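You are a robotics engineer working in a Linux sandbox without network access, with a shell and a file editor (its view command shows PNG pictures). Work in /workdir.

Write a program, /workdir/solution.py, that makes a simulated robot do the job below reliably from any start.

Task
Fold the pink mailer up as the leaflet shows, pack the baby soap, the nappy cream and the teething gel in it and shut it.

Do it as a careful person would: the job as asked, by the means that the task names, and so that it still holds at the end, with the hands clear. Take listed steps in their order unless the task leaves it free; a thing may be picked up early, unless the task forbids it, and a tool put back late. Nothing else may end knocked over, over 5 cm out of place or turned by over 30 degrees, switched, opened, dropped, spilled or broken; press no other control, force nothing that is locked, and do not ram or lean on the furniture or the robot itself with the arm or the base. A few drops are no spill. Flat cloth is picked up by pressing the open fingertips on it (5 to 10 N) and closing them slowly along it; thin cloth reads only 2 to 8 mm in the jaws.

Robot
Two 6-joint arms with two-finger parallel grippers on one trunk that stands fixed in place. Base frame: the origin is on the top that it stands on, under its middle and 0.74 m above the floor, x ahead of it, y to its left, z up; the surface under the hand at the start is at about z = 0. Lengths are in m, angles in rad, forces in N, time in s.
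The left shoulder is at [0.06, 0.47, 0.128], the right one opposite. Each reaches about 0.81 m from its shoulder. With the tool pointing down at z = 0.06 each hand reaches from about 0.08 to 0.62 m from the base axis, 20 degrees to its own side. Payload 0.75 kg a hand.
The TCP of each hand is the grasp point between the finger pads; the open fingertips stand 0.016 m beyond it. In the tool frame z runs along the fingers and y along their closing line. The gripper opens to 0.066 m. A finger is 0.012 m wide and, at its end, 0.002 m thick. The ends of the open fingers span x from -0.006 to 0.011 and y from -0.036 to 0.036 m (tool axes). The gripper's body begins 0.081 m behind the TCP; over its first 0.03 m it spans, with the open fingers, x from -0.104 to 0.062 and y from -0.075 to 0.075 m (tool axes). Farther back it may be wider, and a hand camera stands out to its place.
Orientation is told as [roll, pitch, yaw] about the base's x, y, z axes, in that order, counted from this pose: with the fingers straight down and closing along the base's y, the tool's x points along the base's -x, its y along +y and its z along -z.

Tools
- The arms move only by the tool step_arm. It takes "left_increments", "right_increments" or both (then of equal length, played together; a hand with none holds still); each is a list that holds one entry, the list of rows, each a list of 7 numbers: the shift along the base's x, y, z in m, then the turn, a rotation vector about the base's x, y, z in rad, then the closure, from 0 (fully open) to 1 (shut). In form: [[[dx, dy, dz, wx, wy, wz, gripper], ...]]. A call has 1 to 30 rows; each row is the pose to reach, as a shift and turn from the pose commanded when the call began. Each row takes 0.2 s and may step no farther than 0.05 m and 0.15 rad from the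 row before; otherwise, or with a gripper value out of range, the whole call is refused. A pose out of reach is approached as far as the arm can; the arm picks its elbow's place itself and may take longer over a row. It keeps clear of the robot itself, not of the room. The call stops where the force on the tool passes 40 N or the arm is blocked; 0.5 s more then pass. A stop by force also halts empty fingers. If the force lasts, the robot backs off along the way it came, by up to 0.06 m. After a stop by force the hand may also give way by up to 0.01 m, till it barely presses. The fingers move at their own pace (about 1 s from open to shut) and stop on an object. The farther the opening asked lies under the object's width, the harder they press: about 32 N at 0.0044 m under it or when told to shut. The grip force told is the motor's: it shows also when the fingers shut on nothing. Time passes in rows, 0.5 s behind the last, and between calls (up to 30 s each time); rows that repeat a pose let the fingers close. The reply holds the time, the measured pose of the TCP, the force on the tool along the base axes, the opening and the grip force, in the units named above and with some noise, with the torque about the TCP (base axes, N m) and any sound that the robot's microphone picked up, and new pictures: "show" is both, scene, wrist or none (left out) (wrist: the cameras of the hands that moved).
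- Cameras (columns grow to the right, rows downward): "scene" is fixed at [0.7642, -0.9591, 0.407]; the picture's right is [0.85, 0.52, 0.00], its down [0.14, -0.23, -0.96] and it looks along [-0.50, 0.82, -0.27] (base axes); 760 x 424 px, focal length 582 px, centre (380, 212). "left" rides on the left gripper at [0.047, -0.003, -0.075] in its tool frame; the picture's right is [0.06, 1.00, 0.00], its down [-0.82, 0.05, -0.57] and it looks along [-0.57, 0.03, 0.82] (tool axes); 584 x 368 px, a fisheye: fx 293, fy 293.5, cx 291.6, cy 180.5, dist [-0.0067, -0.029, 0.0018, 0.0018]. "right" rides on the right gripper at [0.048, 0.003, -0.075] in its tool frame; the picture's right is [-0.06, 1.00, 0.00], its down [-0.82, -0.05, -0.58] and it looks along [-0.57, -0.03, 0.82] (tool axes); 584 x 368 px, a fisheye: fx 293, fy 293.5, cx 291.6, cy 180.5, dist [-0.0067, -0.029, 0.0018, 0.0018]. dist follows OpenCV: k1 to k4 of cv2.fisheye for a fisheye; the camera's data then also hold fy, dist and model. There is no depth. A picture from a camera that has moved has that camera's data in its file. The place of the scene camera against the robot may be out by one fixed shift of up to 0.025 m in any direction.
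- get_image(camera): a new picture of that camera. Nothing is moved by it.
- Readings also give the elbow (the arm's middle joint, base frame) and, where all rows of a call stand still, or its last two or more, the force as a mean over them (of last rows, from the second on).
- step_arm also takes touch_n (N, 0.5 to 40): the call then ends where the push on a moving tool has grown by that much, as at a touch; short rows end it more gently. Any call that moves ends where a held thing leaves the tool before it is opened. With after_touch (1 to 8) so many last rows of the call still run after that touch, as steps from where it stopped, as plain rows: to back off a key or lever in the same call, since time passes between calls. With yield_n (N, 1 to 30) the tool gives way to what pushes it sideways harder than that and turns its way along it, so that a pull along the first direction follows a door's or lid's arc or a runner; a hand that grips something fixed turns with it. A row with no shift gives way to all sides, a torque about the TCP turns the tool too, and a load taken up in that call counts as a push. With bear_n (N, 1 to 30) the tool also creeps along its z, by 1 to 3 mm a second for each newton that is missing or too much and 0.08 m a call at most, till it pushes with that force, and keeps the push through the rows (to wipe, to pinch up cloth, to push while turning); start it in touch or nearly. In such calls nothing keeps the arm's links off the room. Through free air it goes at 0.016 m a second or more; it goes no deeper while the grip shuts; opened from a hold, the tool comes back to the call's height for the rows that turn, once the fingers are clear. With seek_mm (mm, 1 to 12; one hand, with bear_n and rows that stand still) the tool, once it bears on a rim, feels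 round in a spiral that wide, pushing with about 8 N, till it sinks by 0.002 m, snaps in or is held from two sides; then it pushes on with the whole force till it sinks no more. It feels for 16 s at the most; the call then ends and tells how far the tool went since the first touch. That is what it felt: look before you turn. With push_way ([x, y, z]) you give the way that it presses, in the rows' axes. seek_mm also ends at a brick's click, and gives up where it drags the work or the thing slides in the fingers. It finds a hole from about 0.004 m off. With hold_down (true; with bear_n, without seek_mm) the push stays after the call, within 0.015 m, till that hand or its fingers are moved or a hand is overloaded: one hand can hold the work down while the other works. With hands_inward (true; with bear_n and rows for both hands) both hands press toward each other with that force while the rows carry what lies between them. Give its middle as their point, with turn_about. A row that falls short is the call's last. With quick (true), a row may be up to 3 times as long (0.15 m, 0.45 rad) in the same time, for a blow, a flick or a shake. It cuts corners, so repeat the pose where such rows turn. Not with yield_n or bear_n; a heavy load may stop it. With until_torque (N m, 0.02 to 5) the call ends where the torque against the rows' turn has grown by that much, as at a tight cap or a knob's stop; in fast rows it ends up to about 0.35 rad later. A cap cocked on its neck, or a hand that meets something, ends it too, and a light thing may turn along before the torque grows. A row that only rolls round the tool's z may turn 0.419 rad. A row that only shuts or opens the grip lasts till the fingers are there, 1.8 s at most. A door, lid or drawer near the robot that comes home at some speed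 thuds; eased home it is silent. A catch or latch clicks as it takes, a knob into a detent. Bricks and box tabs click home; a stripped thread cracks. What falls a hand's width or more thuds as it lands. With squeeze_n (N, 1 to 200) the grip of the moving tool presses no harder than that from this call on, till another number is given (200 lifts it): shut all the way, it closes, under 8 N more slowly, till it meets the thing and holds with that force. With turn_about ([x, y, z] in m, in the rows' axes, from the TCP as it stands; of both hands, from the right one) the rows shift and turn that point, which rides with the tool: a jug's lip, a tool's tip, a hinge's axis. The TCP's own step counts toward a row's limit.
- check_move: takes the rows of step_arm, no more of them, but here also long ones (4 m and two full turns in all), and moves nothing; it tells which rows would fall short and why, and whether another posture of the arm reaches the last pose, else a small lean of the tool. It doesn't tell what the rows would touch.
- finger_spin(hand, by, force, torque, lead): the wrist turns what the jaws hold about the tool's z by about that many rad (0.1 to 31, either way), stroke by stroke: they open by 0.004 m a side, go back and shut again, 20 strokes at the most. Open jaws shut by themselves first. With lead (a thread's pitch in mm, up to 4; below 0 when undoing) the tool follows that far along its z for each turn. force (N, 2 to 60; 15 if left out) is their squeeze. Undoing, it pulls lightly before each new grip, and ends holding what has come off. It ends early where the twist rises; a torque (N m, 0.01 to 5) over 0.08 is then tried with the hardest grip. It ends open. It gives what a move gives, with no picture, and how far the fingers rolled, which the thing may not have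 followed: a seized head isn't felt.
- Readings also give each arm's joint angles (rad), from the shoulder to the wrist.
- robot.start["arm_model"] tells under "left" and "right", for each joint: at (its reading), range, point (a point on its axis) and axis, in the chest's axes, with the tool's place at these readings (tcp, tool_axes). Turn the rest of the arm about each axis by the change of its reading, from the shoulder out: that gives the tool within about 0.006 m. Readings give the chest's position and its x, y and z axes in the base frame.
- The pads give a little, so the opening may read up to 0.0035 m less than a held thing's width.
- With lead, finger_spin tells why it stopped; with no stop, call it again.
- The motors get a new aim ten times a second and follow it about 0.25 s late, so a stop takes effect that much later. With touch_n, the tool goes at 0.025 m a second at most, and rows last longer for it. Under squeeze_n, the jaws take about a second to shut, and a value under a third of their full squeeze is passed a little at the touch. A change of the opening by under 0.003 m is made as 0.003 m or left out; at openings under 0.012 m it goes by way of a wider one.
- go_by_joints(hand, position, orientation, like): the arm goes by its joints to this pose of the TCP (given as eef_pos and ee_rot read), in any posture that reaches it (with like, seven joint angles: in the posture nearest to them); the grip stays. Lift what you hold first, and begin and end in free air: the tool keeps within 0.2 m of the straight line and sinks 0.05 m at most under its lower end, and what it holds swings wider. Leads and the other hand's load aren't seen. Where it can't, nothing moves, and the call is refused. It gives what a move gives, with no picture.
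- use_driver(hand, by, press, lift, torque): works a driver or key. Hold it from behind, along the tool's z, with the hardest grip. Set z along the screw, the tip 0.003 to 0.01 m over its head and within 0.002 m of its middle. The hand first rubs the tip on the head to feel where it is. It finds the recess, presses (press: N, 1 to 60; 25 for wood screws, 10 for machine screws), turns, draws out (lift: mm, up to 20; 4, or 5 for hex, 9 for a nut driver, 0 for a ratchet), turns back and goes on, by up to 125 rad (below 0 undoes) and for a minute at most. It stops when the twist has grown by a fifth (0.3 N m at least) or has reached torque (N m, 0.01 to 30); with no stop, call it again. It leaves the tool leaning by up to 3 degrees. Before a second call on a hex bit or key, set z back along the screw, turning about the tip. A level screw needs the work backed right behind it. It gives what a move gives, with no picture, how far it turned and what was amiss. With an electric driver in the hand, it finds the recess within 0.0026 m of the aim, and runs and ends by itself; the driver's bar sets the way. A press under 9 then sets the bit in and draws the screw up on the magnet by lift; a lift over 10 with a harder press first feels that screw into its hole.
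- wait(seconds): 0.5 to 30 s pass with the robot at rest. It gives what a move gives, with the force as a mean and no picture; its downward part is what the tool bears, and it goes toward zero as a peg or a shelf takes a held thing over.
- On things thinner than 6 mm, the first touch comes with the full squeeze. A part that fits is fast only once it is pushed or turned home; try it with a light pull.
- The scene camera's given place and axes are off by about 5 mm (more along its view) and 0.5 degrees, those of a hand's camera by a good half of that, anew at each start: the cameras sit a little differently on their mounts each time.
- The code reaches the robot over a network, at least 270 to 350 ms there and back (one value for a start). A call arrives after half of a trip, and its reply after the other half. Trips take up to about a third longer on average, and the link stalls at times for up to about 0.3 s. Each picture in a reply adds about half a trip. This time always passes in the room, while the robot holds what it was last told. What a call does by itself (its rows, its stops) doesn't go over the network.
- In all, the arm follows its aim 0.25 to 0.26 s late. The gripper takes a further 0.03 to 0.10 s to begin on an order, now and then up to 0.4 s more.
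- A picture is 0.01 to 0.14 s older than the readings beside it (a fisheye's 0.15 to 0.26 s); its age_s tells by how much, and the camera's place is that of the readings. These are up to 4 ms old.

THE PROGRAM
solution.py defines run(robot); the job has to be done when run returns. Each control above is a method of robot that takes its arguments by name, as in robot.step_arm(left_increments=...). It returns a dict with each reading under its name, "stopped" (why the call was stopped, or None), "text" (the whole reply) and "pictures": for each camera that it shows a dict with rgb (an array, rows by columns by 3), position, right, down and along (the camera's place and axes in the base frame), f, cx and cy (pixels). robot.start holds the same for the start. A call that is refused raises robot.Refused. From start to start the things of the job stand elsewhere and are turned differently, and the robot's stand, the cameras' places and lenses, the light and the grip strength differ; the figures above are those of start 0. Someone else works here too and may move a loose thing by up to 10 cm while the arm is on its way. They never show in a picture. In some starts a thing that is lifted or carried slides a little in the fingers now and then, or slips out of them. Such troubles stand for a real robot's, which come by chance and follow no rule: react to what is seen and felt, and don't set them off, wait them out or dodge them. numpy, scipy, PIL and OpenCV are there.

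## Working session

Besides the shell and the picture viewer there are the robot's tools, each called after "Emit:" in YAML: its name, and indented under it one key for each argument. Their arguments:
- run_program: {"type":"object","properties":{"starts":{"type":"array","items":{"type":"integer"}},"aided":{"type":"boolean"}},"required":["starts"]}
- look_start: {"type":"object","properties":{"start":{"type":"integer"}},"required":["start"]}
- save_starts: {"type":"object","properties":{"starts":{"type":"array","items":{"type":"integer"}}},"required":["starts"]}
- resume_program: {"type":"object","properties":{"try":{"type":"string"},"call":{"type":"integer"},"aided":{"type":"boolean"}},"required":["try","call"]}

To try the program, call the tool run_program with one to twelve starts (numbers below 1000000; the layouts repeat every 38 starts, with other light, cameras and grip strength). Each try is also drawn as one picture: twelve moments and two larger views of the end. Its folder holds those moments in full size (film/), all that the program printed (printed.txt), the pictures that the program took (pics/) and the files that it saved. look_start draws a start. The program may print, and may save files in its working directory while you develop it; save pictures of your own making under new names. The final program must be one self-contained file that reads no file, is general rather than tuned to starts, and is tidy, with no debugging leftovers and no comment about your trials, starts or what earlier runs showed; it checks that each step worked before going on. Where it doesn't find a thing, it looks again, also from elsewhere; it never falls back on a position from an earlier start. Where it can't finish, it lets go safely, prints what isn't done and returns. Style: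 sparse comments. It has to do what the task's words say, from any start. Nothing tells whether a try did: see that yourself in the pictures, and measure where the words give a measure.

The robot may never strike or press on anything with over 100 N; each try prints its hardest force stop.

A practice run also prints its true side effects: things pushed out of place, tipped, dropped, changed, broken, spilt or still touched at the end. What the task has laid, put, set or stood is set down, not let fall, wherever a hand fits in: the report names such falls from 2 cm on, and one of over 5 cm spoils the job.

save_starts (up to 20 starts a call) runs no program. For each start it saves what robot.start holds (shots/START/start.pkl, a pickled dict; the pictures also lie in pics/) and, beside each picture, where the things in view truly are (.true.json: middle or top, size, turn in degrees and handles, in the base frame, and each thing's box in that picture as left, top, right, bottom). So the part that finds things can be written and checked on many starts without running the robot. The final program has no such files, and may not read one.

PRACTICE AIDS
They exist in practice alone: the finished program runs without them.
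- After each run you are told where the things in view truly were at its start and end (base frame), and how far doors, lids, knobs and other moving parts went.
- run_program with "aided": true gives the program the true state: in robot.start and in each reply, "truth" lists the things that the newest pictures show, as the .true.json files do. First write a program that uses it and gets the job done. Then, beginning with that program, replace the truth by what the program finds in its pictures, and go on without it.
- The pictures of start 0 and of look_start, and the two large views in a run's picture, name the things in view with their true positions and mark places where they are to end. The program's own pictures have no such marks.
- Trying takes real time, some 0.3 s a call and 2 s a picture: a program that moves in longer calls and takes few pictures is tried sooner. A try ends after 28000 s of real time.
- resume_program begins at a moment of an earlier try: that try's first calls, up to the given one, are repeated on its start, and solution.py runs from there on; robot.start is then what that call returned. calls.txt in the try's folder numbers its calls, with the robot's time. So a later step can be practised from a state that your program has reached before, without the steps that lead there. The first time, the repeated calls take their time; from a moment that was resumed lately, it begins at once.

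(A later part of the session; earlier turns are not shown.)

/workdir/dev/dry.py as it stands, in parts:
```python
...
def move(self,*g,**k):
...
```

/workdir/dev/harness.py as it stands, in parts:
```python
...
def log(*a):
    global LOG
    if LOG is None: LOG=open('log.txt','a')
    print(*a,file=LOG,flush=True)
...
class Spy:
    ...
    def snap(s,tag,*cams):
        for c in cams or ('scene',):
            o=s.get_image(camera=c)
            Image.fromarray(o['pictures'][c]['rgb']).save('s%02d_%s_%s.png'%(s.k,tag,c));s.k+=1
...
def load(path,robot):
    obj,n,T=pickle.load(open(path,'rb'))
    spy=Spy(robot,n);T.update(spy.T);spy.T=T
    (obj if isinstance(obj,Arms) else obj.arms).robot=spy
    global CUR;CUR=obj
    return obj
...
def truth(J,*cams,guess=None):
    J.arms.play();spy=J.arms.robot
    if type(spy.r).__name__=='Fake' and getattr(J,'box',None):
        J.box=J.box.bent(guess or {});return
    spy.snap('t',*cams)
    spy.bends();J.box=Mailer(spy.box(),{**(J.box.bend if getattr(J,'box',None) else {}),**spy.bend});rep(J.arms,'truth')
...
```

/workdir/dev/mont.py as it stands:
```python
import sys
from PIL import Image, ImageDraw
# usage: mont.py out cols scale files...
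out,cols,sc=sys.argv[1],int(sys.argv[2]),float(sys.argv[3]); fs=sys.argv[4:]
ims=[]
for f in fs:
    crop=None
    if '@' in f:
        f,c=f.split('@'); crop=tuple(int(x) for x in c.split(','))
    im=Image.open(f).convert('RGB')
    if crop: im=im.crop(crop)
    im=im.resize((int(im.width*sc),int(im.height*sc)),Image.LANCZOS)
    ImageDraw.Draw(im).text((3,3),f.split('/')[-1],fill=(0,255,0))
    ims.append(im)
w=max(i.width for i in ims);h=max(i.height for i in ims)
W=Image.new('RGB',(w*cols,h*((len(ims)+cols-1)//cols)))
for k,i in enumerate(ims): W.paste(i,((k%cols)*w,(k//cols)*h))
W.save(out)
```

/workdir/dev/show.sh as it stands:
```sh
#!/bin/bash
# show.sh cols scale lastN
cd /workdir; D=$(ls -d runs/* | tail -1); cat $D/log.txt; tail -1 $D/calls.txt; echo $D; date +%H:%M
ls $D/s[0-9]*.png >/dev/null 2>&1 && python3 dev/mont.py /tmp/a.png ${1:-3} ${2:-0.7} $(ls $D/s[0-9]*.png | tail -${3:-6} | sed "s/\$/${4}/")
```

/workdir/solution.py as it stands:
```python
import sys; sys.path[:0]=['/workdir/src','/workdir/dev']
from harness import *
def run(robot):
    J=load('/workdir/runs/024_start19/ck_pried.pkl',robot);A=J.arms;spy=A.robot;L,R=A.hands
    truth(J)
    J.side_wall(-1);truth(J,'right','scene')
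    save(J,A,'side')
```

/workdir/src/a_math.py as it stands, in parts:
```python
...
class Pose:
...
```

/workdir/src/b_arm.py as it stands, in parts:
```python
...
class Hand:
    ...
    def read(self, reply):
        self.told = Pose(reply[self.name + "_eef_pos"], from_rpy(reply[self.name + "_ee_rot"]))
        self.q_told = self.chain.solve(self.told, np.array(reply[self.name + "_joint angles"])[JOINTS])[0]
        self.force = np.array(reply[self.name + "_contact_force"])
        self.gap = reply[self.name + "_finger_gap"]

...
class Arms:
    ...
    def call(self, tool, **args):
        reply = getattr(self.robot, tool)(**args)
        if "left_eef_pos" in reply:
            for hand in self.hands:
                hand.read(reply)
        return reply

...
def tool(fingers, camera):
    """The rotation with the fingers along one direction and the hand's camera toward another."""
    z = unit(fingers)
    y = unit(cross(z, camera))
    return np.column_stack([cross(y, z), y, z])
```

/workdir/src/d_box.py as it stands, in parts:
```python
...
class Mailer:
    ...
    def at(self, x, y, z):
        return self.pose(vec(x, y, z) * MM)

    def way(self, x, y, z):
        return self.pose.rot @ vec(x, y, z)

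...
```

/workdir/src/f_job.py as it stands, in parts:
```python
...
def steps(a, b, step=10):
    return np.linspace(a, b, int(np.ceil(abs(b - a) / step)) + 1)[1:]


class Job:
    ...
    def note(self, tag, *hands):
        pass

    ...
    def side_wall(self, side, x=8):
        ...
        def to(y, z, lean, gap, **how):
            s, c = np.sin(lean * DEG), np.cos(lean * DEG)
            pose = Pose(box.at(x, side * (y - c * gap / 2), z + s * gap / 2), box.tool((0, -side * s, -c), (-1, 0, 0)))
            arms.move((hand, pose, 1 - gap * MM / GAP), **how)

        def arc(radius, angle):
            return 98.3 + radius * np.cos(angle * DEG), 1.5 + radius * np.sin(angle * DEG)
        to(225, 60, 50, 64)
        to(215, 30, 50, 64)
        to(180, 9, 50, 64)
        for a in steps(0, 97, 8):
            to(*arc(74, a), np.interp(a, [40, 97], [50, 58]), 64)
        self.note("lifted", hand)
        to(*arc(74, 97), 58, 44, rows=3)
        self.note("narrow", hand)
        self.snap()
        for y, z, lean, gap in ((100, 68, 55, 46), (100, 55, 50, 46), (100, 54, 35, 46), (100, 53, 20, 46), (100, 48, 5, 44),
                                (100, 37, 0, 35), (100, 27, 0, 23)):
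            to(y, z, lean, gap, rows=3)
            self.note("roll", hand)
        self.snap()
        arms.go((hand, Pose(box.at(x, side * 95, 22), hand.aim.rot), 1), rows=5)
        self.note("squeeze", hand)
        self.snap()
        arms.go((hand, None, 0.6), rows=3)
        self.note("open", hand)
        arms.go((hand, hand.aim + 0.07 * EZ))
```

Emit:
resume_program:
  try: "024_start19"
  call: 109
  aided: true

```text
start 19: the program crashed; ended at 265 s after 11 calls; force stops 1, the hardest at 61 N; side effects: gift box is still touched; gift box left inner is still touched; picture: runs/026_start19/film.png
truly, at the start (base frame, m): pink mailer middle [0.192, -0.014, 0.002], turned 110.0 degrees; baby soap middle [0.185, 0.296, 0.014], turned 98.0 degrees; pink mailer inside top [0.189, -0.015, 0.003], turned 110.0 degrees; nappy cream middle [0.104, 0.284, 0.014], turned 98.0 degrees; teething gel middle [0.025, 0.273, 0.013], turned 98.0 degrees; pink mailer front wall middle [0.274, 0.016, 0.002], turned to 0.0 degrees (shut 90.0, open 0.0); pink mailer left front ear middle [0.314, -0.097, 0.002], turned to -0.0 degrees (shut 90.0, open 0.0); pink mailer right front ear middle [0.232, 0.128, 0.002], turned to -0.0 degrees (shut 90.0, open 0.0); pink mailer left outer wall middle [0.237, -0.135, 0.002], turned to -0.0 degrees (shut 90.0, open 0.0); pink mailer left wall top middle [0.248, -0.167, 0.002], turned to 0.0 degrees (shut 90.0, open 0.0); pink mailer right outer wall middle [0.148, 0.107, 0.002], turned to -0.0 degrees (shut 90.0, open 0.0); pink mailer back wall middle [0.111, -0.044, 0.002], turned to -0.0 degrees (shut 90.0, open 0.0); pink mailer left inner wall middle [0.26, -0.198, 0.002], turned to 0.0 degrees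 (shut 90.0, open 0.0); pink mailer right wall top middle [0.137, 0.139, 0.002], turned to 0.0 degrees (shut 90.0, open 0.0); pink mailer left back ear middle [0.153, -0.156, 0.002], turned to 0.0 degrees (shut 90.0, open 0.0); pink mailer right back ear middle [0.071, 0.069, 0.002], turned to 0.0 degrees (shut 90.0, open 0.0)
truly, at the end (base frame, m): pink mailer middle [0.304, -0.099, 0.002], turned 101.0 degrees; baby soap middle [0.185, 0.296, 0.014], turned 98.0 degrees; pink mailer inside top [0.3, -0.099, 0.003], turned 101.0 degrees; nappy cream middle [0.104, 0.284, 0.014], turned 98.0 degrees; teething gel middle [0.025, 0.273, 0.013], turned 98.0 degrees; pink mailer left inner wall middle [0.316, -0.16, 0.058], turned to 89.3 degrees (shut 90.0, open 0.0); pink mailer left wall top middle [0.322, -0.189, 0.066], turned to 16.9 degrees (shut 90.0, open 0.0); pink mailer right front ear middle [0.333, 0.016, 0.038], turned to 61.5 degrees (shut 90.0, open 0.0); pink mailer left outer wall middle [0.323, -0.193, 0.032], turned to 94.4 degrees (shut 90.0, open 0.0); pink mailer left front ear middle [0.37, -0.178, 0.039], turned to 99.0 degrees (shut 90.0, open 0.0); pink mailer right outer wall middle [0.278, 0.028, 0.002], turned to 0.1 degrees (shut 90.0, open 0.0); pink mailer right back ear middle [0.24, -0.003, 0.036], turned to 63.2 degrees (shut 90.0, open 0.0); pink mailer left back ear middle [0.28, -0.194, 0.036], turned to 105.0 degrees (shut 90.0, open 0.0); pink mailer front wall middle [0.374, -0.084, 0.028], turned to 60.3 degrees (shut 90.0, open 0.0); pink mailer right wall top middle [0.271, 0.061, 0.002], turned to -0.3 degrees (shut 90.0, open 0.0); pink mailer back wall middle [0.24, -0.112, 0.031], turned to 73.3 degrees (shut 90.0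, open 0.0)
truly, parts that move: pink mailer front wall turns from 90 (shut) to 0 (open) degrees: 0 at the start, 0 to 61.2 on the way, 60.3 at the end; pink mailer left front ear turns from 90 (shut) to 0 (open) degrees: -0 at the start, -0 to 103.1 on the way, 99 at the end; pink mailer right front ear turns from 90 (shut) to 0 (open) degrees: -0 at the start, -0 to 61.5 on the way, 61.5 at the end; pink mailer left outer wall turns from 90 (shut) to 0 (open) degrees: -0 at the start, -0 to 96.5 on the way, 94.4 at the end; pink mailer left wall top turns from 90 (shut) to 0 (open) degrees: 0 at the start, 0 to 17.8 on the way, 16.9 at the end; pink mailer right outer wall turns from 90 (shut) to 0 (open) degrees: -0 at the start, -0 to 0.1 on the way, 0.1 at the end; pink mailer back wall turns from 90 (shut) to 0 (open) degrees: -0 at the start, -0 to 77.2 on the way, 73.3 at the end; pink mailer left inner wall turns from 90 (shut) to 0 (open) degrees: 0 at the start, 0 to 95.5 on the way, 89.3 at the end
Traceback (most recent call last):
  File "solution.py", line 6, in run
    J.side_wall(-1);truth(J,'right','scene')
    ~~~~~~~~~~~^^^^
  File "/workdir/src/f_job.py", line 188, in side_wall
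    self.note("roll", hand)
    ~~~~~~~~~^^^^^^^^^^^^^^
  File "/workdir/dev/harness.py", line 109, in <lambda>
    Job.note=lambda s,tag,*h: (s.arms.play(),rep(s.arms,tag,*h))
                               ~~~~~~~~~~~^^
  File "/workdir/src/b_arm.py", line 181, in play
    raise Trouble("a move was stopped: " + str(reply["stopped"]))
a_math.Trouble: a move was stopped: stopped in row 3 (right hand): the force on the tool passed its limit at 61 N (the readings are from after the stop); the commanded pose is now the measured one
```

```bash
cd /workdir && bash dev/show.sh 3 0.9 5 @60,60,560,400
```

```text
[110] truth box(303,-99,2) y11.4 B=77 be+=63 be-=63 F=61 fe+=62 fe-=64 i-=39 w-=-3
[111] lifted r@(11,-74,104) e(2.7,-1.5,2.0) F(-3,-2,4) g63.8 | box(303,-99,2) y11.4 B=67 be+=63 be-=91 F=60 fe+=62 fe-=91 i-=52 o-=91 t-=7
[112] narrow r@(11,-78,96) e(2.8,0.0,2.3) F(1,0,5) g43.8 | box(303,-99,2) y11.4 B=67 be+=63 be-=88 F=60 fe+=62 fe-=87 i-=66 o-=86 t-=10
[114] roll r@(8,-87,92) e(0.5,-0.1,5.5) F(1,-2,5) g46.1 | box(303,-99,2) y11.4 B=67 be+=63 be-=84 F=60 fe+=62 fe-=82 i-=81 o-=78 t-=13
[115] roll r@(9,-77,86) e(1.1,7.9,13.7) F(-8,-2,19) g44.6 | box(303,-99,2) y11.4 B=68 be+=63 be-=97 F=60 fe+=62 fe-=86 i-=95 o-=85 t-=13
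[116] roll r@(9,-74,82) e(0.7,7.6,15.0) F(-4,-1,12) g45.6 | box(303,-99,2) y11.4 B=68 be+=63 be-=95 F=60 fe+=62 fe-=86 i-=95 o-=84 t-=13
[117] roll r@(9,-67,76) e(0.9,11.4,15.5) F(-8,-2,18) g45.6 | box(303,-99,2) y11.4 B=68 be+=63 be-=101 F=60 fe+=62 fe-=88 i-=96 o-=87 t-=12
[118] roll r@(9,-63,70) e(0.9,15.1,19.6) F(-6,0,23) g44.5 | box(303,-99,2) y11.4 B=69 be+=63 be-=106 F=60 fe+=62 fe-=89 i-=96 o-=89 t-=12
[119] roll r@(9,-62,66) e(0.9,20.9,29.3) F(-7,1,33) g33.8 | box(304,-99,2) y11.4 B=71 be+=63 be-=120 F=60 fe+=62 fe-=99 i-=95 o-=95 t-=12
   [120] stops so far: 1, the hardest at 61 N
   [120] stopped in row 3 (right hand): the force on the tool passed its limit at 61 N (the readings are from after the stop); the commanded pose is now the measured one
120 264.8 s step_arm
runs/026_start19
09:48
```

View /tmp/a.png

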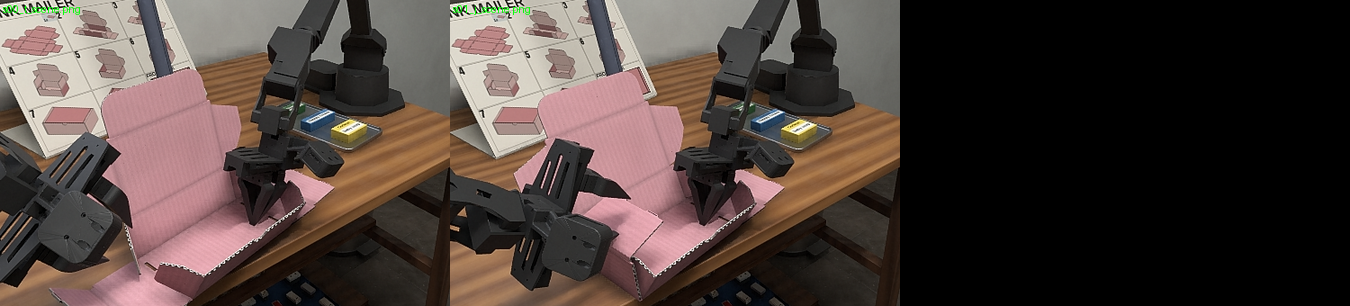

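```bash
cd /workdir && python3 - <<'E'
s=open('src/f_job.py').read()
a=s.index('        to(*arc(74, 97), 58, 44, rows=3)')
b=s.index('            to(y, z, lean, gap, rows=3)')
s=s[:a]+'''        to(150, 75, 58, 64)
        to(195, 55, 58, 50)
        to(185, 38, 58, 50)
        self.note("back", hand)
        for a in steps(30, 88):
            to(*arc(50, a), 58, 50)
        self.note("up", hand)
        self.snap()
        for y, z, lean, gap in ((100, 52, 45, 49), (100, 52, 32, 48), (100, 51, 20, 46), (100, 48, 5, 44),
                                (100, 37, 0, 35), (100, 27, 0, 23)):
'''+s[b:]
open('src/f_job.py','w').write(s)
E
python3 dev/dry.py 2>&1 | grep -v '^  ' | tail -30
```

```text
FAKE right finger/inner-=0 | before [111] back r@(10
resume 024_start19 109 last: CHECKPOINT side call 124
```

Emit:
resume_program:
  try: "024_start19"
  call: 109
  aided: true

```text
start 19: the program crashed; ended at 266 s after 11 calls; force stops 1, the hardest at 52 N; side effects: gift box is still touched; gift box left roll is still touched; gift box left inner is still touched; picture: runs/027_start19/film.png
truly, at the start (base frame, m): pink mailer middle [0.192, -0.014, 0.002], turned 110.0 degrees; baby soap middle [0.185, 0.296, 0.014], turned 98.0 degrees; pink mailer inside top [0.189, -0.015, 0.003], turned 110.0 degrees; nappy cream middle [0.104, 0.284, 0.014], turned 98.0 degrees; teething gel middle [0.025, 0.273, 0.013], turned 98.0 degrees; pink mailer front wall middle [0.274, 0.016, 0.002], turned to 0.0 degrees (shut 90.0, open 0.0); pink mailer left front ear middle [0.314, -0.097, 0.002], turned to -0.0 degrees (shut 90.0, open 0.0); pink mailer right front ear middle [0.232, 0.128, 0.002], turned to -0.0 degrees (shut 90.0, open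 0.0); pink mailer left outer wall middle [0.237, -0.135, 0.002], turned to -0.0 degrees (shut 90.0, open 0.0); pink mailer left wall top middle [0.248, -0.167, 0.002], turned to 0.0 degrees (shut 90.0, open 0.0); pink mailer right outer wall middle [0.148, 0.107, 0.002], turned to -0.0 degrees (shut 90.0, open 0.0); pink mailer back wall middle [0.111, -0.044, 0.002], turned to -0.0 degrees (shut 90.0, open 0.0); pink mailer left inner wall middle [0.26, -0.198, 0.002], turned to 0.0 degrees (shut 90.0, open 0.0); pink mailer right wall top middle [0.137, 0.139, 0.002], turned to 0.0 degrees (shut 90.0, open 0.0); pink mailer left back ear middle [0.153, -0.156, 0.002], turned to 0.0 degrees (shut 90.0, open 0.0); pink mailer right back ear middle [0.071, 0.069, 0.002], turned to 0.0 degrees (shut 90.0, open 0.0)
truly, at the end (base frame, m): pink mailer middle [0.309, -0.095, 0.002], turned 105.0 degrees; baby soap middle [0.185, 0.296, 0.014], turned 98.0 degrees; pink mailer inside top [0.306, -0.096, 0.003], turned 105.0 degrees; nappy cream middle [0.104, 0.284, 0.014], turned 98.0 degrees; teething gel middle [0.025, 0.273, 0.013], turned 98.0 degrees; pink mailer left inner wall middle [0.328, -0.163, 0.083], turned to 52.5 degrees (shut 90.0, open 0.0); pink mailer left wall top middle [0.335, -0.19, 0.066], turned to 10.5 degrees (shut 90.0, open 0.0); pink mailer right front ear middle [0.332, 0.022, 0.038], turned to 61.4 degrees (shut 90.0, open 0.0); pink mailer left outer wall middle [0.335, -0.19, 0.032], turned to 89.7 degrees (shut 90.0, open 0.0); pink mailer left front ear middle [0.382, -0.174, 0.039], turned to 89.7 degrees (shut 90.0, open 0.0); pink mailer right outer wall middle [0.276, 0.029, 0.002], turned to 0.1 degrees (shut 90.0, open 0.0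); pink mailer left back ear middle [0.291, -0.199, 0.038], turned to 89.4 degrees (shut 90.0, open 0.0); pink mailer right back ear middle [0.236, -0.005, 0.037], turned to 63.1 degrees (shut 90.0, open 0.0); pink mailer front wall middle [0.379, -0.076, 0.028], turned to 59.7 degrees (shut 90.0, open 0.0); pink mailer right wall top middle [0.267, 0.062, 0.002], turned to -0.3 degrees (shut 90.0, open 0.0); pink mailer back wall middle [0.243, -0.113, 0.03], turned to 67.1 degrees (shut 90.0, open 0.0)
truly, parts that move: pink mailer front wall turns from 90 (shut) to 0 (open) degrees: 0 at the start, 0 to 61.2 on the way, 59.7 at the end; pink mailer left front ear turns from 90 (shut) to 0 (open) degrees: -0 at the start, -0 to 90.7 on the way, 89.7 at the end; pink mailer right front ear turns from 90 (shut) to 0 (open) degrees: -0 at the start, -0 to 61.5 on the way, 61.4 at the end; pink mailer left outer wall turns from 90 (shut) to 0 (open) degrees: -0 at the start, -0 to 90.5 on the way, 89.7 at the end; pink mailer left wall top turns from 90 (shut) to 0 (open) degrees: 0 at the start, -4 to 13.3 on the way, 10.5 at the end; pink mailer right outer wall turns from 90 (shut) to 0 (open) degrees: -0 at the start, -0 to 0.1 on the way, 0.1 at the end; pink mailer back wall turns from 90 (shut) to 0 (open) degrees: -0 at the start, -0 to 77.2 on the way, 67.1 at the end; pink mailer left inner wall turns from 90 (shut) to 0 (open) degrees: 0 at the start, 0 to 52.5 on the way, 52.5 at the end
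Traceback (most recent call last):
  File "solution.py", line 6, in run
    J.side_wall(-1);truth(J,'right','scene')
    ~~~~~~~~~~~^^^^
  File "/workdir/src/f_job.py", line 193, in side_wall
    self.note("roll", hand)
    ~~~~~~~~~^^^^^^^^^^^^^^
  File "/workdir/dev/harness.py", line 109, in <lambda>
    Job.note=lambda s,tag,*h: (s.arms.play(),rep(s.arms,tag,*h))
                               ~~~~~~~~~~~^^
  File "/workdir/src/b_arm.py", line 181, in play
    raise Trouble("a move was stopped: " + str(reply["stopped"]))
a_math.Trouble: a move was stopped: stopped in row 2 (right hand): the force on the tool passed its limit at 52 N (the readings are from after the stop); the commanded pose is now the measured one
```

```bash
cd /workdir && bash dev/show.sh 3 0.9 5 @60,60,560,400
```

```text
[110] truth box(303,-99,2) y11.4 B=77 be+=63 be-=63 F=61 fe+=62 fe-=64 i-=39 w-=-3
[111] lifted r@(11,-74,104) e(2.7,-1.7,2.1) F(-3,-2,4) g63.8 | box(303,-99,2) y11.4 B=67 be+=63 be-=91 F=60 fe+=62 fe-=91 i-=51 o-=90 t-=7
[112] back r@(5,-171,59) e(-2.6,0.4,-0.4) F(-1,-1,2) g49.8 | box(303,-99,2) y11.4 B=67 be+=63 be-=63 F=60 fe+=62 fe-=64 i-=44 o-=28 t-=3
[113] up r@(7,-91,93) e(11.8,-1.6,19.8) F(0,-3,14) g51.2 | box(309,-95,2) y15.1 B=67 be+=63 be-=89 F=60 fe+=61 fe-=88 i-=11 o-=88 t-=-4
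[115] roll r@(7,-86,89) e(11.0,-0.7,20.0) F(0,-2,14) g51.0 | box(309,-95,2) y15.1 B=67 be+=63 be-=88 F=60 fe+=61 fe-=88 i-=21 o-=88
[116] roll r@(7,-80,85) e(10.7,2.1,20.2) F(0,-1,15) g51.0 | box(309,-95,2) y15.1 B=67 be+=63 be-=89 F=60 fe+=61 fe-=89 i-=30 o-=89
[117] roll r@(7,-75,80) e(10.4,5.9,21.1) F(-2,-2,22) g50.9 | box(309,-95,2) y15.1 B=67 be+=63 be-=90 F=60 fe+=61 fe-=90 i-=37 o-=90 t-=6
[118] roll r@(6,-73,73) e(10.3,7.3,23.1) F(-2,-2,24) g50.9 | box(309,-95,2) y15.1 B=67 be+=63 be-=89 F=60 fe+=61 fe-=90 i-=48 o-=90 t-=10
[119] roll r@(6,-74,70) e(10.5,11.1,33.5) F(-8,-3,37) g51.0 | box(309,-95,2) y15.1 B=67 be+=63 be-=89 F=60 fe+=61 fe-=89 i-=51 o-=89 t-=13
   [120] stops so far: 1, the hardest at 52 N
   [120] stopped in row 2 (right hand): the force on the tool passed its limit at 52 N (the readings are from after the stop); the commanded pose is now the measured one
120 265.7 s step_arm
runs/027_start19
09:50
```

View /tmp/a.png

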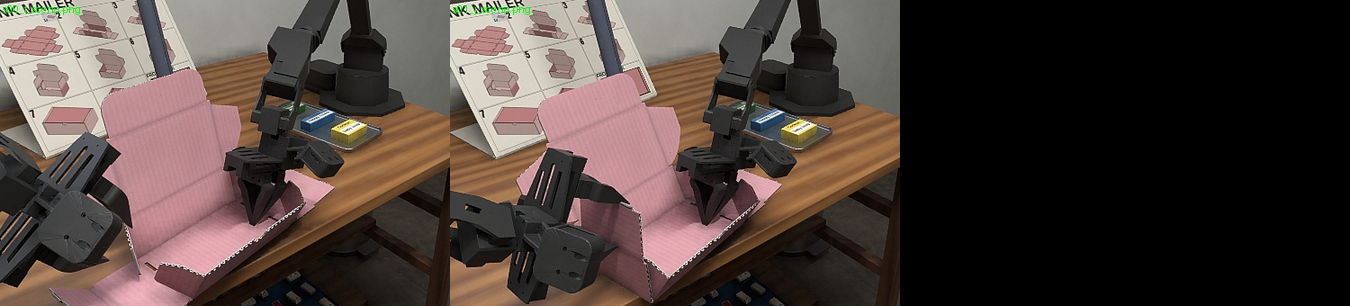

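```bash
cd /workdir && python3 - <<'E'
s=open('src/f_job.py').read()
a=s.index('        to(150, 75, 58, 64)')
b=s.index('        self.note("back", hand)')
s=s[:a]+'''        to(*arc(75, 96), 58, 25, rows=10)
        to(140, 70, 58, 25)
        to(205, 50, 58, 25)
        to(200, 40, 58, 50, rows=3)
'''+s[b:]
s=s.replace("for a in steps(30, 88):","for a in steps(38, 88):")
open('src/f_job.py','w').write(s)
E
cat >> dev/harness.py <<'E'
def guarded(f):
    def run(robot):
        try: f(robot)
        except Trouble as e:
            log('TROUBLE',e)
            if type(robot).__name__=='Fake': raise
            CUR.arms.rows=[];truth(CUR)
    return run
E
sed -i 's/^def run/@guarded\ndef run/' solution.py
python3 dev/dry.py 2>&1 | grep -v '^  ' | tail -30
```

```text
resume 024_start19 109 last: CHECKPOINT side call 124
```

Emit:
resume_program:
  try: "024_start19"
  call: 109
  aided: true

```text
start 19: the program ran to its end; ended at 275 s after 17 calls; force stops 0; side effects: gift box is still touched; gift box left inner is still touched; picture: runs/028_start19/film.png
truly, at the start (base frame, m): pink mailer middle [0.192, -0.014, 0.002], turned 110.0 degrees; baby soap middle [0.185, 0.296, 0.014], turned 98.0 degrees; pink mailer inside top [0.189, -0.015, 0.003], turned 110.0 degrees; nappy cream middle [0.104, 0.284, 0.014], turned 98.0 degrees; teething gel middle [0.025, 0.273, 0.013], turned 98.0 degrees; pink mailer front wall middle [0.274, 0.016, 0.002], turned to 0.0 degrees (shut 90.0, open 0.0); pink mailer left front ear middle [0.314, -0.097, 0.002], turned to -0.0 degrees (shut 90.0, open 0.0); pink mailer right front ear middle [0.232, 0.128, 0.002], turned to -0.0 degrees (shut 90.0, open 0.0); pink mailer left outer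 wall middle [0.237, -0.135, 0.002], turned to -0.0 degrees (shut 90.0, open 0.0); pink mailer left wall top middle [0.248, -0.167, 0.002], turned to 0.0 degrees (shut 90.0, open 0.0); pink mailer right outer wall middle [0.148, 0.107, 0.002], turned to -0.0 degrees (shut 90.0, open 0.0); pink mailer back wall middle [0.111, -0.044, 0.002], turned to -0.0 degrees (shut 90.0, open 0.0); pink mailer left inner wall middle [0.26, -0.198, 0.002], turned to 0.0 degrees (shut 90.0, open 0.0); pink mailer right wall top middle [0.137, 0.139, 0.002], turned to 0.0 degrees (shut 90.0, open 0.0); pink mailer left back ear middle [0.153, -0.156, 0.002], turned to 0.0 degrees (shut 90.0, open 0.0); pink mailer right back ear middle [0.071, 0.069, 0.002], turned to 0.0 degrees (shut 90.0, open 0.0)
truly, at the end (base frame, m): pink mailer middle [0.302, -0.1, 0.002], turned 100.0 degrees; baby soap middle [0.185, 0.296, 0.014], turned 98.0 degrees; pink mailer inside top [0.298, -0.1, 0.003], turned 100.0 degrees; nappy cream middle [0.104, 0.284, 0.014], turned 98.0 degrees; teething gel middle [0.025, 0.273, 0.013], turned 98.0 degrees; pink mailer left inner wall middle [0.319, -0.196, 0.079], turned to 77.2 degrees (shut 90.0, open 0.0); pink mailer right front ear middle [0.333, 0.015, 0.038], turned to 61.4 degrees (shut 90.0, open 0.0); pink mailer left wall top middle [0.324, -0.221, 0.061], turned to 7.4 degrees (shut 90.0, open 0.0); pink mailer right outer wall middle [0.278, 0.027, 0.002], turned to 0.7 degrees (shut 90.0, open 0.0); pink mailer left front ear middle [0.368, -0.19, 0.039], turned to 76.4 degrees (shut 90.0, open 0.0); pink mailer right back ear middle [0.236, -0.004, 0.037], turned to 63.1 degrees (shut 90.0, open 0.0); pink mailer left outer wall middle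 [0.321, -0.208, 0.03], turned to 66.6 degrees (shut 90.0, open 0.0); pink mailer front wall middle [0.371, -0.087, 0.028], turned to 61.2 degrees (shut 90.0, open 0.0); pink mailer left back ear middle [0.275, -0.206, 0.038], turned to 78.4 degrees (shut 90.0, open 0.0); pink mailer right wall top middle [0.272, 0.061, 0.002], turned to -0.3 degrees (shut 90.0, open 0.0); pink mailer back wall middle [0.234, -0.112, 0.03], turned to 66.6 degrees (shut 90.0, open 0.0)
truly, parts that move: pink mailer front wall turns from 90 (shut) to 0 (open) degrees: 0 at the start, 0 to 61.2 on the way, 61.2 at the end; pink mailer left front ear turns from 90 (shut) to 0 (open) degrees: -0 at the start, -0 to 91.2 on the way, 76.4 at the end; pink mailer right front ear turns from 90 (shut) to 0 (open) degrees: -0 at the start, -0 to 61.5 on the way, 61.4 at the end; pink mailer left outer wall turns from 90 (shut) to 0 (open) degrees: -0 at the start, -0 to 90.6 on the way, 66.6 at the end; pink mailer left wall top turns from 90 (shut) to 0 (open) degrees: 0 at the start, 0 to 17.9 on the way, 7.4 at the end; pink mailer right outer wall turns from 90 (shut) to 0 (open) degrees: -0 at the start, -0 to 0.7 on the way, 0.7 at the end; pink mailer back wall turns from 90 (shut) to 0 (open) degrees: -0 at the start, -0 to 77.2 on the way, 66.6 at the end; pink mailer left inner wall turns from 90 (shut) to 0 (open) degrees: 0 at the start, 0 to 114.8 on the way, 77.2 at the end
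```

```bash
cd /workdir && bash dev/show.sh 3 0.9 5 @60,60,560,400
```

```text
[110] truth box(303,-99,2) y11.4 B=77 be+=63 be-=63 F=61 fe+=62 fe-=64 i-=39 w-=-3
[111] lifted r@(11,-74,104) e(2.7,-1.7,2.1) F(-3,-2,4) g63.8 | box(303,-99,2) y11.4 B=67 be+=63 be-=91 F=60 fe+=62 fe-=91 i-=51 o-=90 t-=7
[112] back r@(7,-185,62) e(-0.6,1.4,0.4) F(2,-1,-1) g50.4 | box(303,-99,2) y11.4 B=67 be+=63 be-=66 F=60 fe+=62 fe-=64 i-=40 o-=45 t-=3
[113] up r@(10,-89,73) e(2.0,-2.2,0.8) F(0,-3,-2) g50.6 | box(303,-99,2) y11.4 B=66 be+=63 be-=89 F=59 fe+=62 fe-=89 i-=45 o-=88 t-=4
[115] roll r@(11,-84,71) e(2.9,-1.2,1.7) F(1,0,-1) g50.4 | box(303,-99,2) y11.4 B=66 be+=63 be-=90 F=59 fe+=62 fe-=90 i-=55 o-=90 t-=7
[116] roll r@(11,-81,67) e(3.0,-1.1,2.4) F(1,-2,0) g47.4 | box(303,-99,2) y11.4 B=66 be+=63 be-=91 F=59 fe+=62 fe-=91 i-=66 o-=91 t-=10
[117] roll r@(11,-79,61) e(3.1,-0.6,1.8) F(0,-2,1) g47.4 | box(303,-99,2) y11.4 B=66 be+=63 be-=90 F=59 fe+=62 fe-=90 i-=80 o-=90 t-=12
[118] roll r@(10,-79,52) e(2.6,-0.9,1.8) F(-2,-2,2) g44.5 | box(303,-99,2) y11.4 B=66 be+=63 be-=90 F=59 fe+=62 fe-=90 i-=100 o-=90 t-=12
[119] roll r@(11,-83,45) e(3.5,-0.2,8.3) F(-7,-7,16) g36.0 | box(303,-99,2) y11.4 B=66 be+=63 be-=90 F=60 fe+=62 fe-=90 i-=113 o-=90 t-=13
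[120] roll r@(12,-84,44) e(3.8,4.8,17.2) F(-8,-4,34) g33.4 | box(303,-99,2) y11.4 B=66 be+=63 be-=90 F=60 fe+=62 fe-=90 i-=115 o-=90 t-=15
[122] squeeze r@(12,-84,43) e(3.9,11.0,21.1) F(-6,-1,33) g33.0 | box(304,-98,2) y11.4 B=66 be+=63 be-=90 F=61 fe+=62 fe-=90 i-=114 o-=90 t-=17
   [124] right hand out of reach, approached as far as the arm can: row 1 (row 1: the arm can't take that pose from this posture; short by 0.0 m and 0.052 rad)
[124] open r@(12,-84,43) e(4.0,11.0,21.4) F(0,-1,0) g33.1 | box(304,-98,2) y11.4 B=67 be+=63 be-=90 F=61 fe+=62 fe-=90 i-=114 o-=90 t-=18
   [125] stopped in row 3 (right hand): the held thing left the tool; the commanded pose is now the measured one
TROUBLE a move was stopped: stopped in row 3 (right hand): the held thing left the tool; the commanded pose is now the measured one
[126] truth box(302,-100,2) y10.3 B=67 be+=63 be-=78 F=61 fe+=61 fe-=76 i-=77 o-=67 t-=7
126 275.1 s get_image
runs/028_start19
09:52
```

View /tmp/a.png

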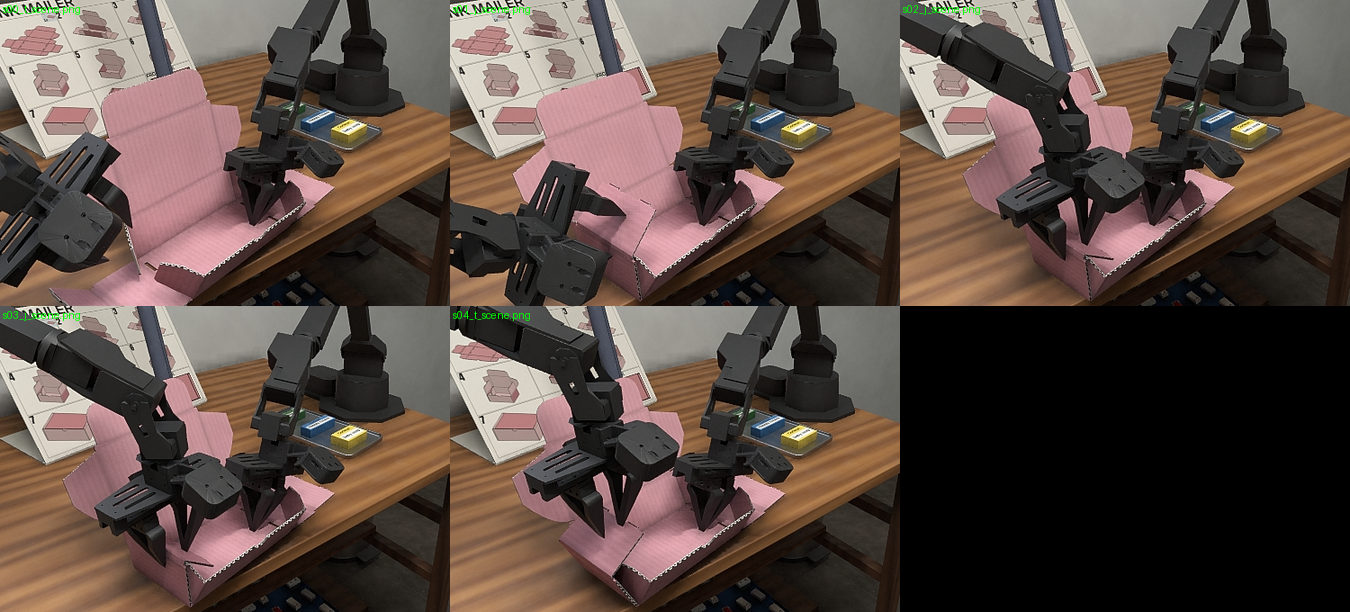

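```bash
cd /workdir && cat > solution.py <<'E'
import sys; sys.path[:0]=['/workdir/src','/workdir/dev']
from harness import *
@guarded
def run(robot):
    J=load('/workdir/runs/024_start19/ck_pried.pkl',robot);A=J.arms;spy=A.robot;L,R=A.hands
    truth(J)
    arms,hand,box,side,x=A,R,J.box,-1,6
    def to(y, z, lean, gap, push=0, **how):
        s, c = np.sin(lean * DEG), np.cos(lean * DEG)
        pose = Pose(box.at(x, side * (y - c * gap / 2), z + s * gap / 2), box.tool((0, -side * s, -c), (-1, 0, 0)))
        arms.move((hand, pose, 1 - gap * MM / GAP, box.way(0,-side*push,0)), **how)
    def arc(radius, angle):
        return 98.3 + radius * np.cos(angle * DEG), 1.5 + radius * np.sin(angle * DEG)
    to(225, 60, 50, 64);to(215, 30, 50, 64);to(180, 9, 50, 64)
    for a in steps(0, 97, 8):
        to(*arc(74, a), np.interp(a, [40, 97], [50, 58]), 64)
    to(*arc(75, 96), 58, 25, rows=10)
    J.note('lifted',hand)
    for _ in range(2): A.call('wait',seconds=30);J.note('waited',hand)
    to(140, 70, 58, 25);to(205, 50, 58, 25);to(200, 50, 65, 50, rows=3)
    J.note('back',hand)
    for a in steps(42, 88): to(*arc(66, a), 65, 50)
    J.note('up',hand)
    for y,z,p in ((98,68,2),(96,68,4),(93,67,5),(90,65,5)):
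        to(y,z,65,50,push=p,rows=3);J.note('top',hand)
    to(y,z,65,50,push=p,rows=10);J.snap()
    to(100,70,58,25,rows=3);to(140, 65, 58, 25);to(195, 50, 58, 25);to(190, 45, 58, 50, rows=3)
    J.note('back',hand)
    for a in steps(42, 88): to(*arc(50, a), 58, 50)
    J.note('up',hand)
    for y, z, lean, gap in ((100, 52, 45, 49), (100, 52, 32, 48), (100, 51, 20, 46), (100, 48, 5, 44),(100, 37, 0, 35), (100, 27, 0, 23)):
        to(y, z, lean, gap, rows=3)
        J.note("roll", hand)
        if np.linalg.norm(hand.now.p-hand.aim.p)>0.007: break
    else:
        arms.go((hand, Pose(box.at(x, side * 95, 22), hand.aim.rot), 1), rows=5)
        J.note("squeeze", hand)
    J.snap()
    arms.go((hand, None, 0.3), rows=3)
    arms.go((hand, hand.aim + 0.09 * EZ))
    truth(J,'right','scene')
E
python3 dev/dry.py 2>&1 | grep -v '^  ' | tail -30
```

```text
resume 024_start19 109 last: [123] roll r@(13,-80,82) e(6.1,2.1,12.9) F(0,0,0) g49.0 | bo
```

Emit:
resume_program:
  try: "024_start19"
  call: 109
  aided: true

```text
start 19: the program ran to its end; ended at 349 s after 24 calls; force stops 0; side effects: gift box is still touched; picture: runs/029_start19/film.png
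truly, at the start (base frame, m): pink mailer middle [0.192, -0.014, 0.002], turned 110.0 degrees; baby soap middle [0.185, 0.296, 0.014], turned 98.0 degrees; pink mailer inside top [0.189, -0.015, 0.003], turned 110.0 degrees; nappy cream middle [0.104, 0.284, 0.014], turned 98.0 degrees; teething gel middle [0.025, 0.273, 0.013], turned 98.0 degrees; pink mailer front wall middle [0.274, 0.016, 0.002], turned to 0.0 degrees (shut 90.0, open 0.0); pink mailer left front ear middle [0.314, -0.097, 0.002], turned to -0.0 degrees (shut 90.0, open 0.0); pink mailer right front ear middle [0.232, 0.128, 0.002], turned to -0.0 degrees (shut 90.0, open 0.0); pink mailer left outer wall middle [0.237, -0.135, 0.002], turned to -0.0 degrees (shut 90.0, open 0.0); pink mailer left wall top middle [0.248, -0.167, 0.002], turned to 0.0 degrees (shut 90.0, open 0.0); pink mailer right outer wall middle [0.148, 0.107, 0.002], turned to -0.0 degrees (shut 90.0, open 0.0); pink mailer back wall middle [0.111, -0.044, 0.002], turned to -0.0 degrees (shut 90.0, open 0.0); pink mailer left inner wall middle [0.26, -0.198, 0.002], turned to 0.0 degrees (shut 90.0, open 0.0); pink mailer right wall top middle [0.137, 0.139, 0.002], turned to 0.0 degrees (shut 90.0, open 0.0); pink mailer left back ear middle [0.153, -0.156, 0.002], turned to 0.0 degrees (shut 90.0, open 0.0); pink mailer right back ear middle [0.071, 0.069, 0.002], turned to 0.0 degrees (shut 90.0, open 0.0)
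truly, at the end (base frame, m): pink mailer middle [0.303, -0.099, 0.002], turned 101.0 degrees; baby soap middle [0.185, 0.296, 0.014], turned 98.0 degrees; pink mailer inside top [0.299, -0.099, 0.003], turned 101.0 degrees; nappy cream middle [0.104, 0.284, 0.014], turned 98.0 degrees; teething gel middle [0.025, 0.273, 0.013], turned 98.0 degrees; pink mailer right front ear middle [0.334, 0.017, 0.038], turned to 61.4 degrees (shut 90.0, open 0.0); pink mailer right outer wall middle [0.278, 0.028, 0.002], turned to 0.0 degrees (shut 90.0, open 0.0); pink mailer left inner wall middle [0.327, -0.217, 0.084], turned to 61.2 degrees (shut 90.0, open 0.0); pink mailer right back ear middle [0.232, -0.004, 0.038], turned to 63.1 degrees (shut 90.0, open 0.0); pink mailer front wall middle [0.374, -0.084, 0.027], turned to 58.6 degrees (shut 90.0, open 0.0); pink mailer right wall top middle [0.271, 0.061, 0.002], turned to -0.3 degrees (shut 90.0, open 0.0); pink mailer left wall top middle [0.329, -0.23, 0.055], turned to 2.9 degrees (shut 90.0, open 0.0); pink mailer back wall middle [0.233, -0.113, 0.028], turned to 60.5 degrees (shut 90.0, open 0.0); pink mailer left front ear middle [0.374, -0.191, 0.039], turned to 68.5 degrees (shut 90.0, open 0.0); pink mailer left outer wall middle [0.326, -0.212, 0.027], turned to 56.2 degrees (shut 90.0, open 0.0); pink mailer left back ear middle [0.274, -0.21, 0.038], turned to 69.4 degrees (shut 90.0, open 0.0)
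truly, parts that move: pink mailer front wall turns from 90 (shut) to 0 (open) degrees: 0 at the start, 0 to 61.2 on the way, 58.6 at the end; pink mailer left front ear turns from 90 (shut) to 0 (open) degrees: -0 at the start, -0 to 111.5 on the way, 68.5 at the end; pink mailer right front ear turns from 90 (shut) to 0 (open) degrees: -0 at the start, -0 to 61.5 on the way, 61.4 at the end; pink mailer left outer wall turns from 90 (shut) to 0 (open) degrees: -0 at the start, -0 to 102 on the way, 56.2 at the end; pink mailer left wall top turns from 90 (shut) to 0 (open) degrees: 0 at the start, 0 to 12.1 on the way, 2.9 at the end; pink mailer right outer wall turns from 90 (shut) to 0 (open) degrees: -0 at the start, -0 to 0.1 on the way, 0 at the end; pink mailer back wall turns from 90 (shut) to 0 (open) degrees: -0 at the start, -0 to 77.2 on the way, 60.5 at the end; pink mailer left inner wall turns from 90 (shut) to 0 (open) degrees: 0 at the start, 0 to 111.1 on the way, 61.2 at the end
```

```bash
cd /workdir && sed -i 's/; cat $D\/log.txt;/; sed -E "${FILT:-s,xxxx,,}" $D\/log.txt;/' dev/show.sh && FILT='s/ [bf]e\+=[0-9]+//g' bash dev/show.sh 4 0.8 4 @60,30,560,368
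```

```text
[110] truth box(303,-99,2) y11.4 B=77 be-=63 F=61 fe-=64 i-=39 w-=-3
[111] lifted r@(7,-83,89) e(1.2,1.0,2.8) F(1,0,5) g25.0 | box(303,-99,2) y11.4 B=67 be-=88 F=60 fe-=87 i-=61 o-=86 t-=8
[112] waited r@(8,-84,88) e(1.0,-0.4,1.5) F(1,-1,4) g24.8 | box(303,-99,2) y11.1 B=67 be-=87 F=60 fe-=86 i-=66 o-=84 t-=10
[113] waited r@(7,-84,88) e(0.6,-0.4,1.3) F(1,0,4) g24.8 | box(303,-99,2) y11.2 B=67 be-=87 F=60 fe-=86 i-=68 o-=84 t-=10
[114] back r@(7,-189,73) e(0.0,0.7,-0.1) F(0,0,1) g50.2 | box(303,-99,2) y11.2 B=67 be-=66 F=60 fe-=64 i-=40 o-=45 t-=3
[115] up r@(8,-92,90) e(1.1,-2.1,-0.1) F(1,-3,-3) g50.4 | box(303,-99,2) y11.2 B=66 be-=89 F=59 fe-=89 i-=40 o-=89 t-=4
[116] top r@(9,-88,91) e(1.9,-1.1,0.7) F(-1,-4,-2) g50.6 | box(303,-99,2) y11.2 B=66 be-=93 F=59 fe-=93 i-=40 o-=92 t-=4
[117] top r@(9,-85,93) e(1.9,0.7,2.5) F(0,-2,-1) g50.6 | box(303,-99,2) y11.2 B=66 be-=101 F=59 fe-=99 i-=40 o-=95 t-=4
[118] top r@(9,-80,93) e(1.9,2.3,3.1) F(-2,-4,4) g50.1 | box(303,-99,2) y11.2 B=66 be-=111 F=60 fe-=106 i-=40 o-=98 t-=4
[119] top r@(9,-76,92) e(2.3,2.9,4.3) F(-3,-4,4) g49.9 | box(303,-99,2) y11.2 B=64 be-=119 F=59 fe-=111 i-=40 o-=101 t-=5
[122] back r@(8,-177,67) e(1.0,-0.3,0.4) F(2,0,-1) g49.9 | box(303,-99,2) y11.2 B=60 be-=69 F=57 fe-=68 i-=40 o-=56 t-=3
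[123] up r@(9,-88,73) e(1.8,-1.6,-0.1) F(0,-2,-1) g50.1 | box(303,-99,2) y11.2 B=60 be-=89 F=57 fe-=89 i-=45 o-=90 t-=4
[124] roll r@(9,-83,70) e(2.4,-0.6,1.1) F(-1,-1,-1) g49.9 | box(303,-99,2) y11.2 B=60 be-=91 F=57 fe-=91 i-=56 o-=91 t-=7
[125] roll r@(10,-80,67) e(2.9,-0.1,2.2) F(1,0,0) g46.9 | box(303,-99,2) y11.2 B=60 be-=95 F=57 fe-=95 i-=64 o-=93 t-=9
[126] roll r@(10,-78,60) e(3.0,-0.1,1.0) F(-1,-1,1) g47.0 | box(303,-99,2) y11.2 B=60 be-=98 F=57 fe-=97 i-=78 o-=94 t-=12
[127] roll r@(10,-76,55) e(3.0,1.9,5.1) F(-3,-2,8) g43.8 | box(303,-99,2) y11.2 B=60 be-=97 F=57 fe-=97 i-=93 o-=94 t-=12
[128] roll r@(10,-79,53) e(3.2,2.9,15.5) F(-11,-7,23) g39.7 | box(303,-99,2) y11.2 B=60 be-=92 F=57 fe-=91 i-=109 o-=91 t-=4
[133] truth box(303,-99,2) y11.1 B=60 be-=69 F=59 fe-=68 i-=61 o-=56 t-=3
133 349.1 s get_image
runs/029_start19
09:56
```

View /tmp/a.png

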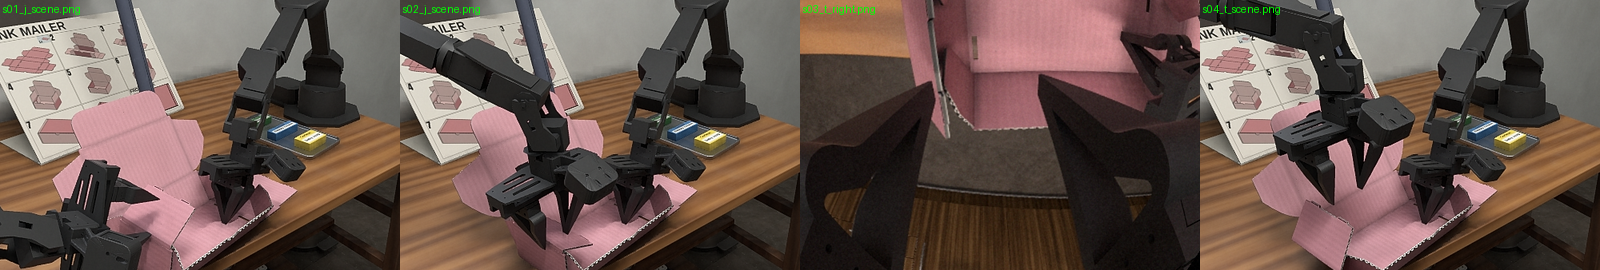

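```bash
cd /workdir && python3 dev/mont.py /tmp/a.png 2 1.0 runs/024_start19/film/02_83s.png@60,0,660,424 runs/024_start19/film/06_158s.png@60,0,660,424; python3 -c "
from PIL import Image; print(Image.open('/workdir/runs/024_start19/film/02_83s.png').size)"; sed -n 70,73p runs/024_start19/calls.txt
```

```text
(640, 400)
70 142.8 s step_arm
71 149.7 s step_arm
72 151.6 s step_arm
73 157.5 s step_arm
```

View /tmp/a.png

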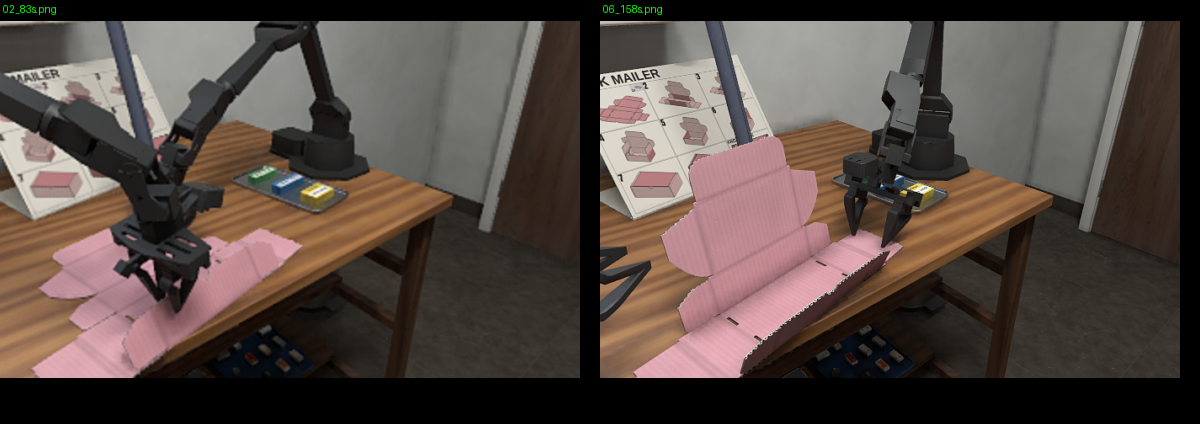

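```bash
cd /workdir && grep -E "F=1[2-5][0-9]|B=1[2-5][0-9]" runs/*/log.txt | cut -c6-200 | head -40
```

```text
016_start19/log.txt:top130 box(296,-95,2) y11.4 t0 F=122 (6,2,2)
016_start19/log.txt:top150 box(296,-95,2) y11.3 t0 F=136 fe-=-3 fe+=-3 (6,3,4)
016_start19/log.txt:top165 box(296,-95,2) y11.3 t0 F=144 fe-=-17 fe+=-17 (4,-1,18)
016_start19/log.txt:top165 box(296,-95,2) y11.3 t0 F=146 fe-=-25 fe+=-25 (3,-3,18)
024_start19/log.txt:[72] top r@(37,-115,94) e(4.0,-2.1,4.4) F(-3,-2,3) g2.1 | box(304,-98,2) y12.0 B=141 be+=-10 be-=-10 F=67 lid=10 w-=-41
```

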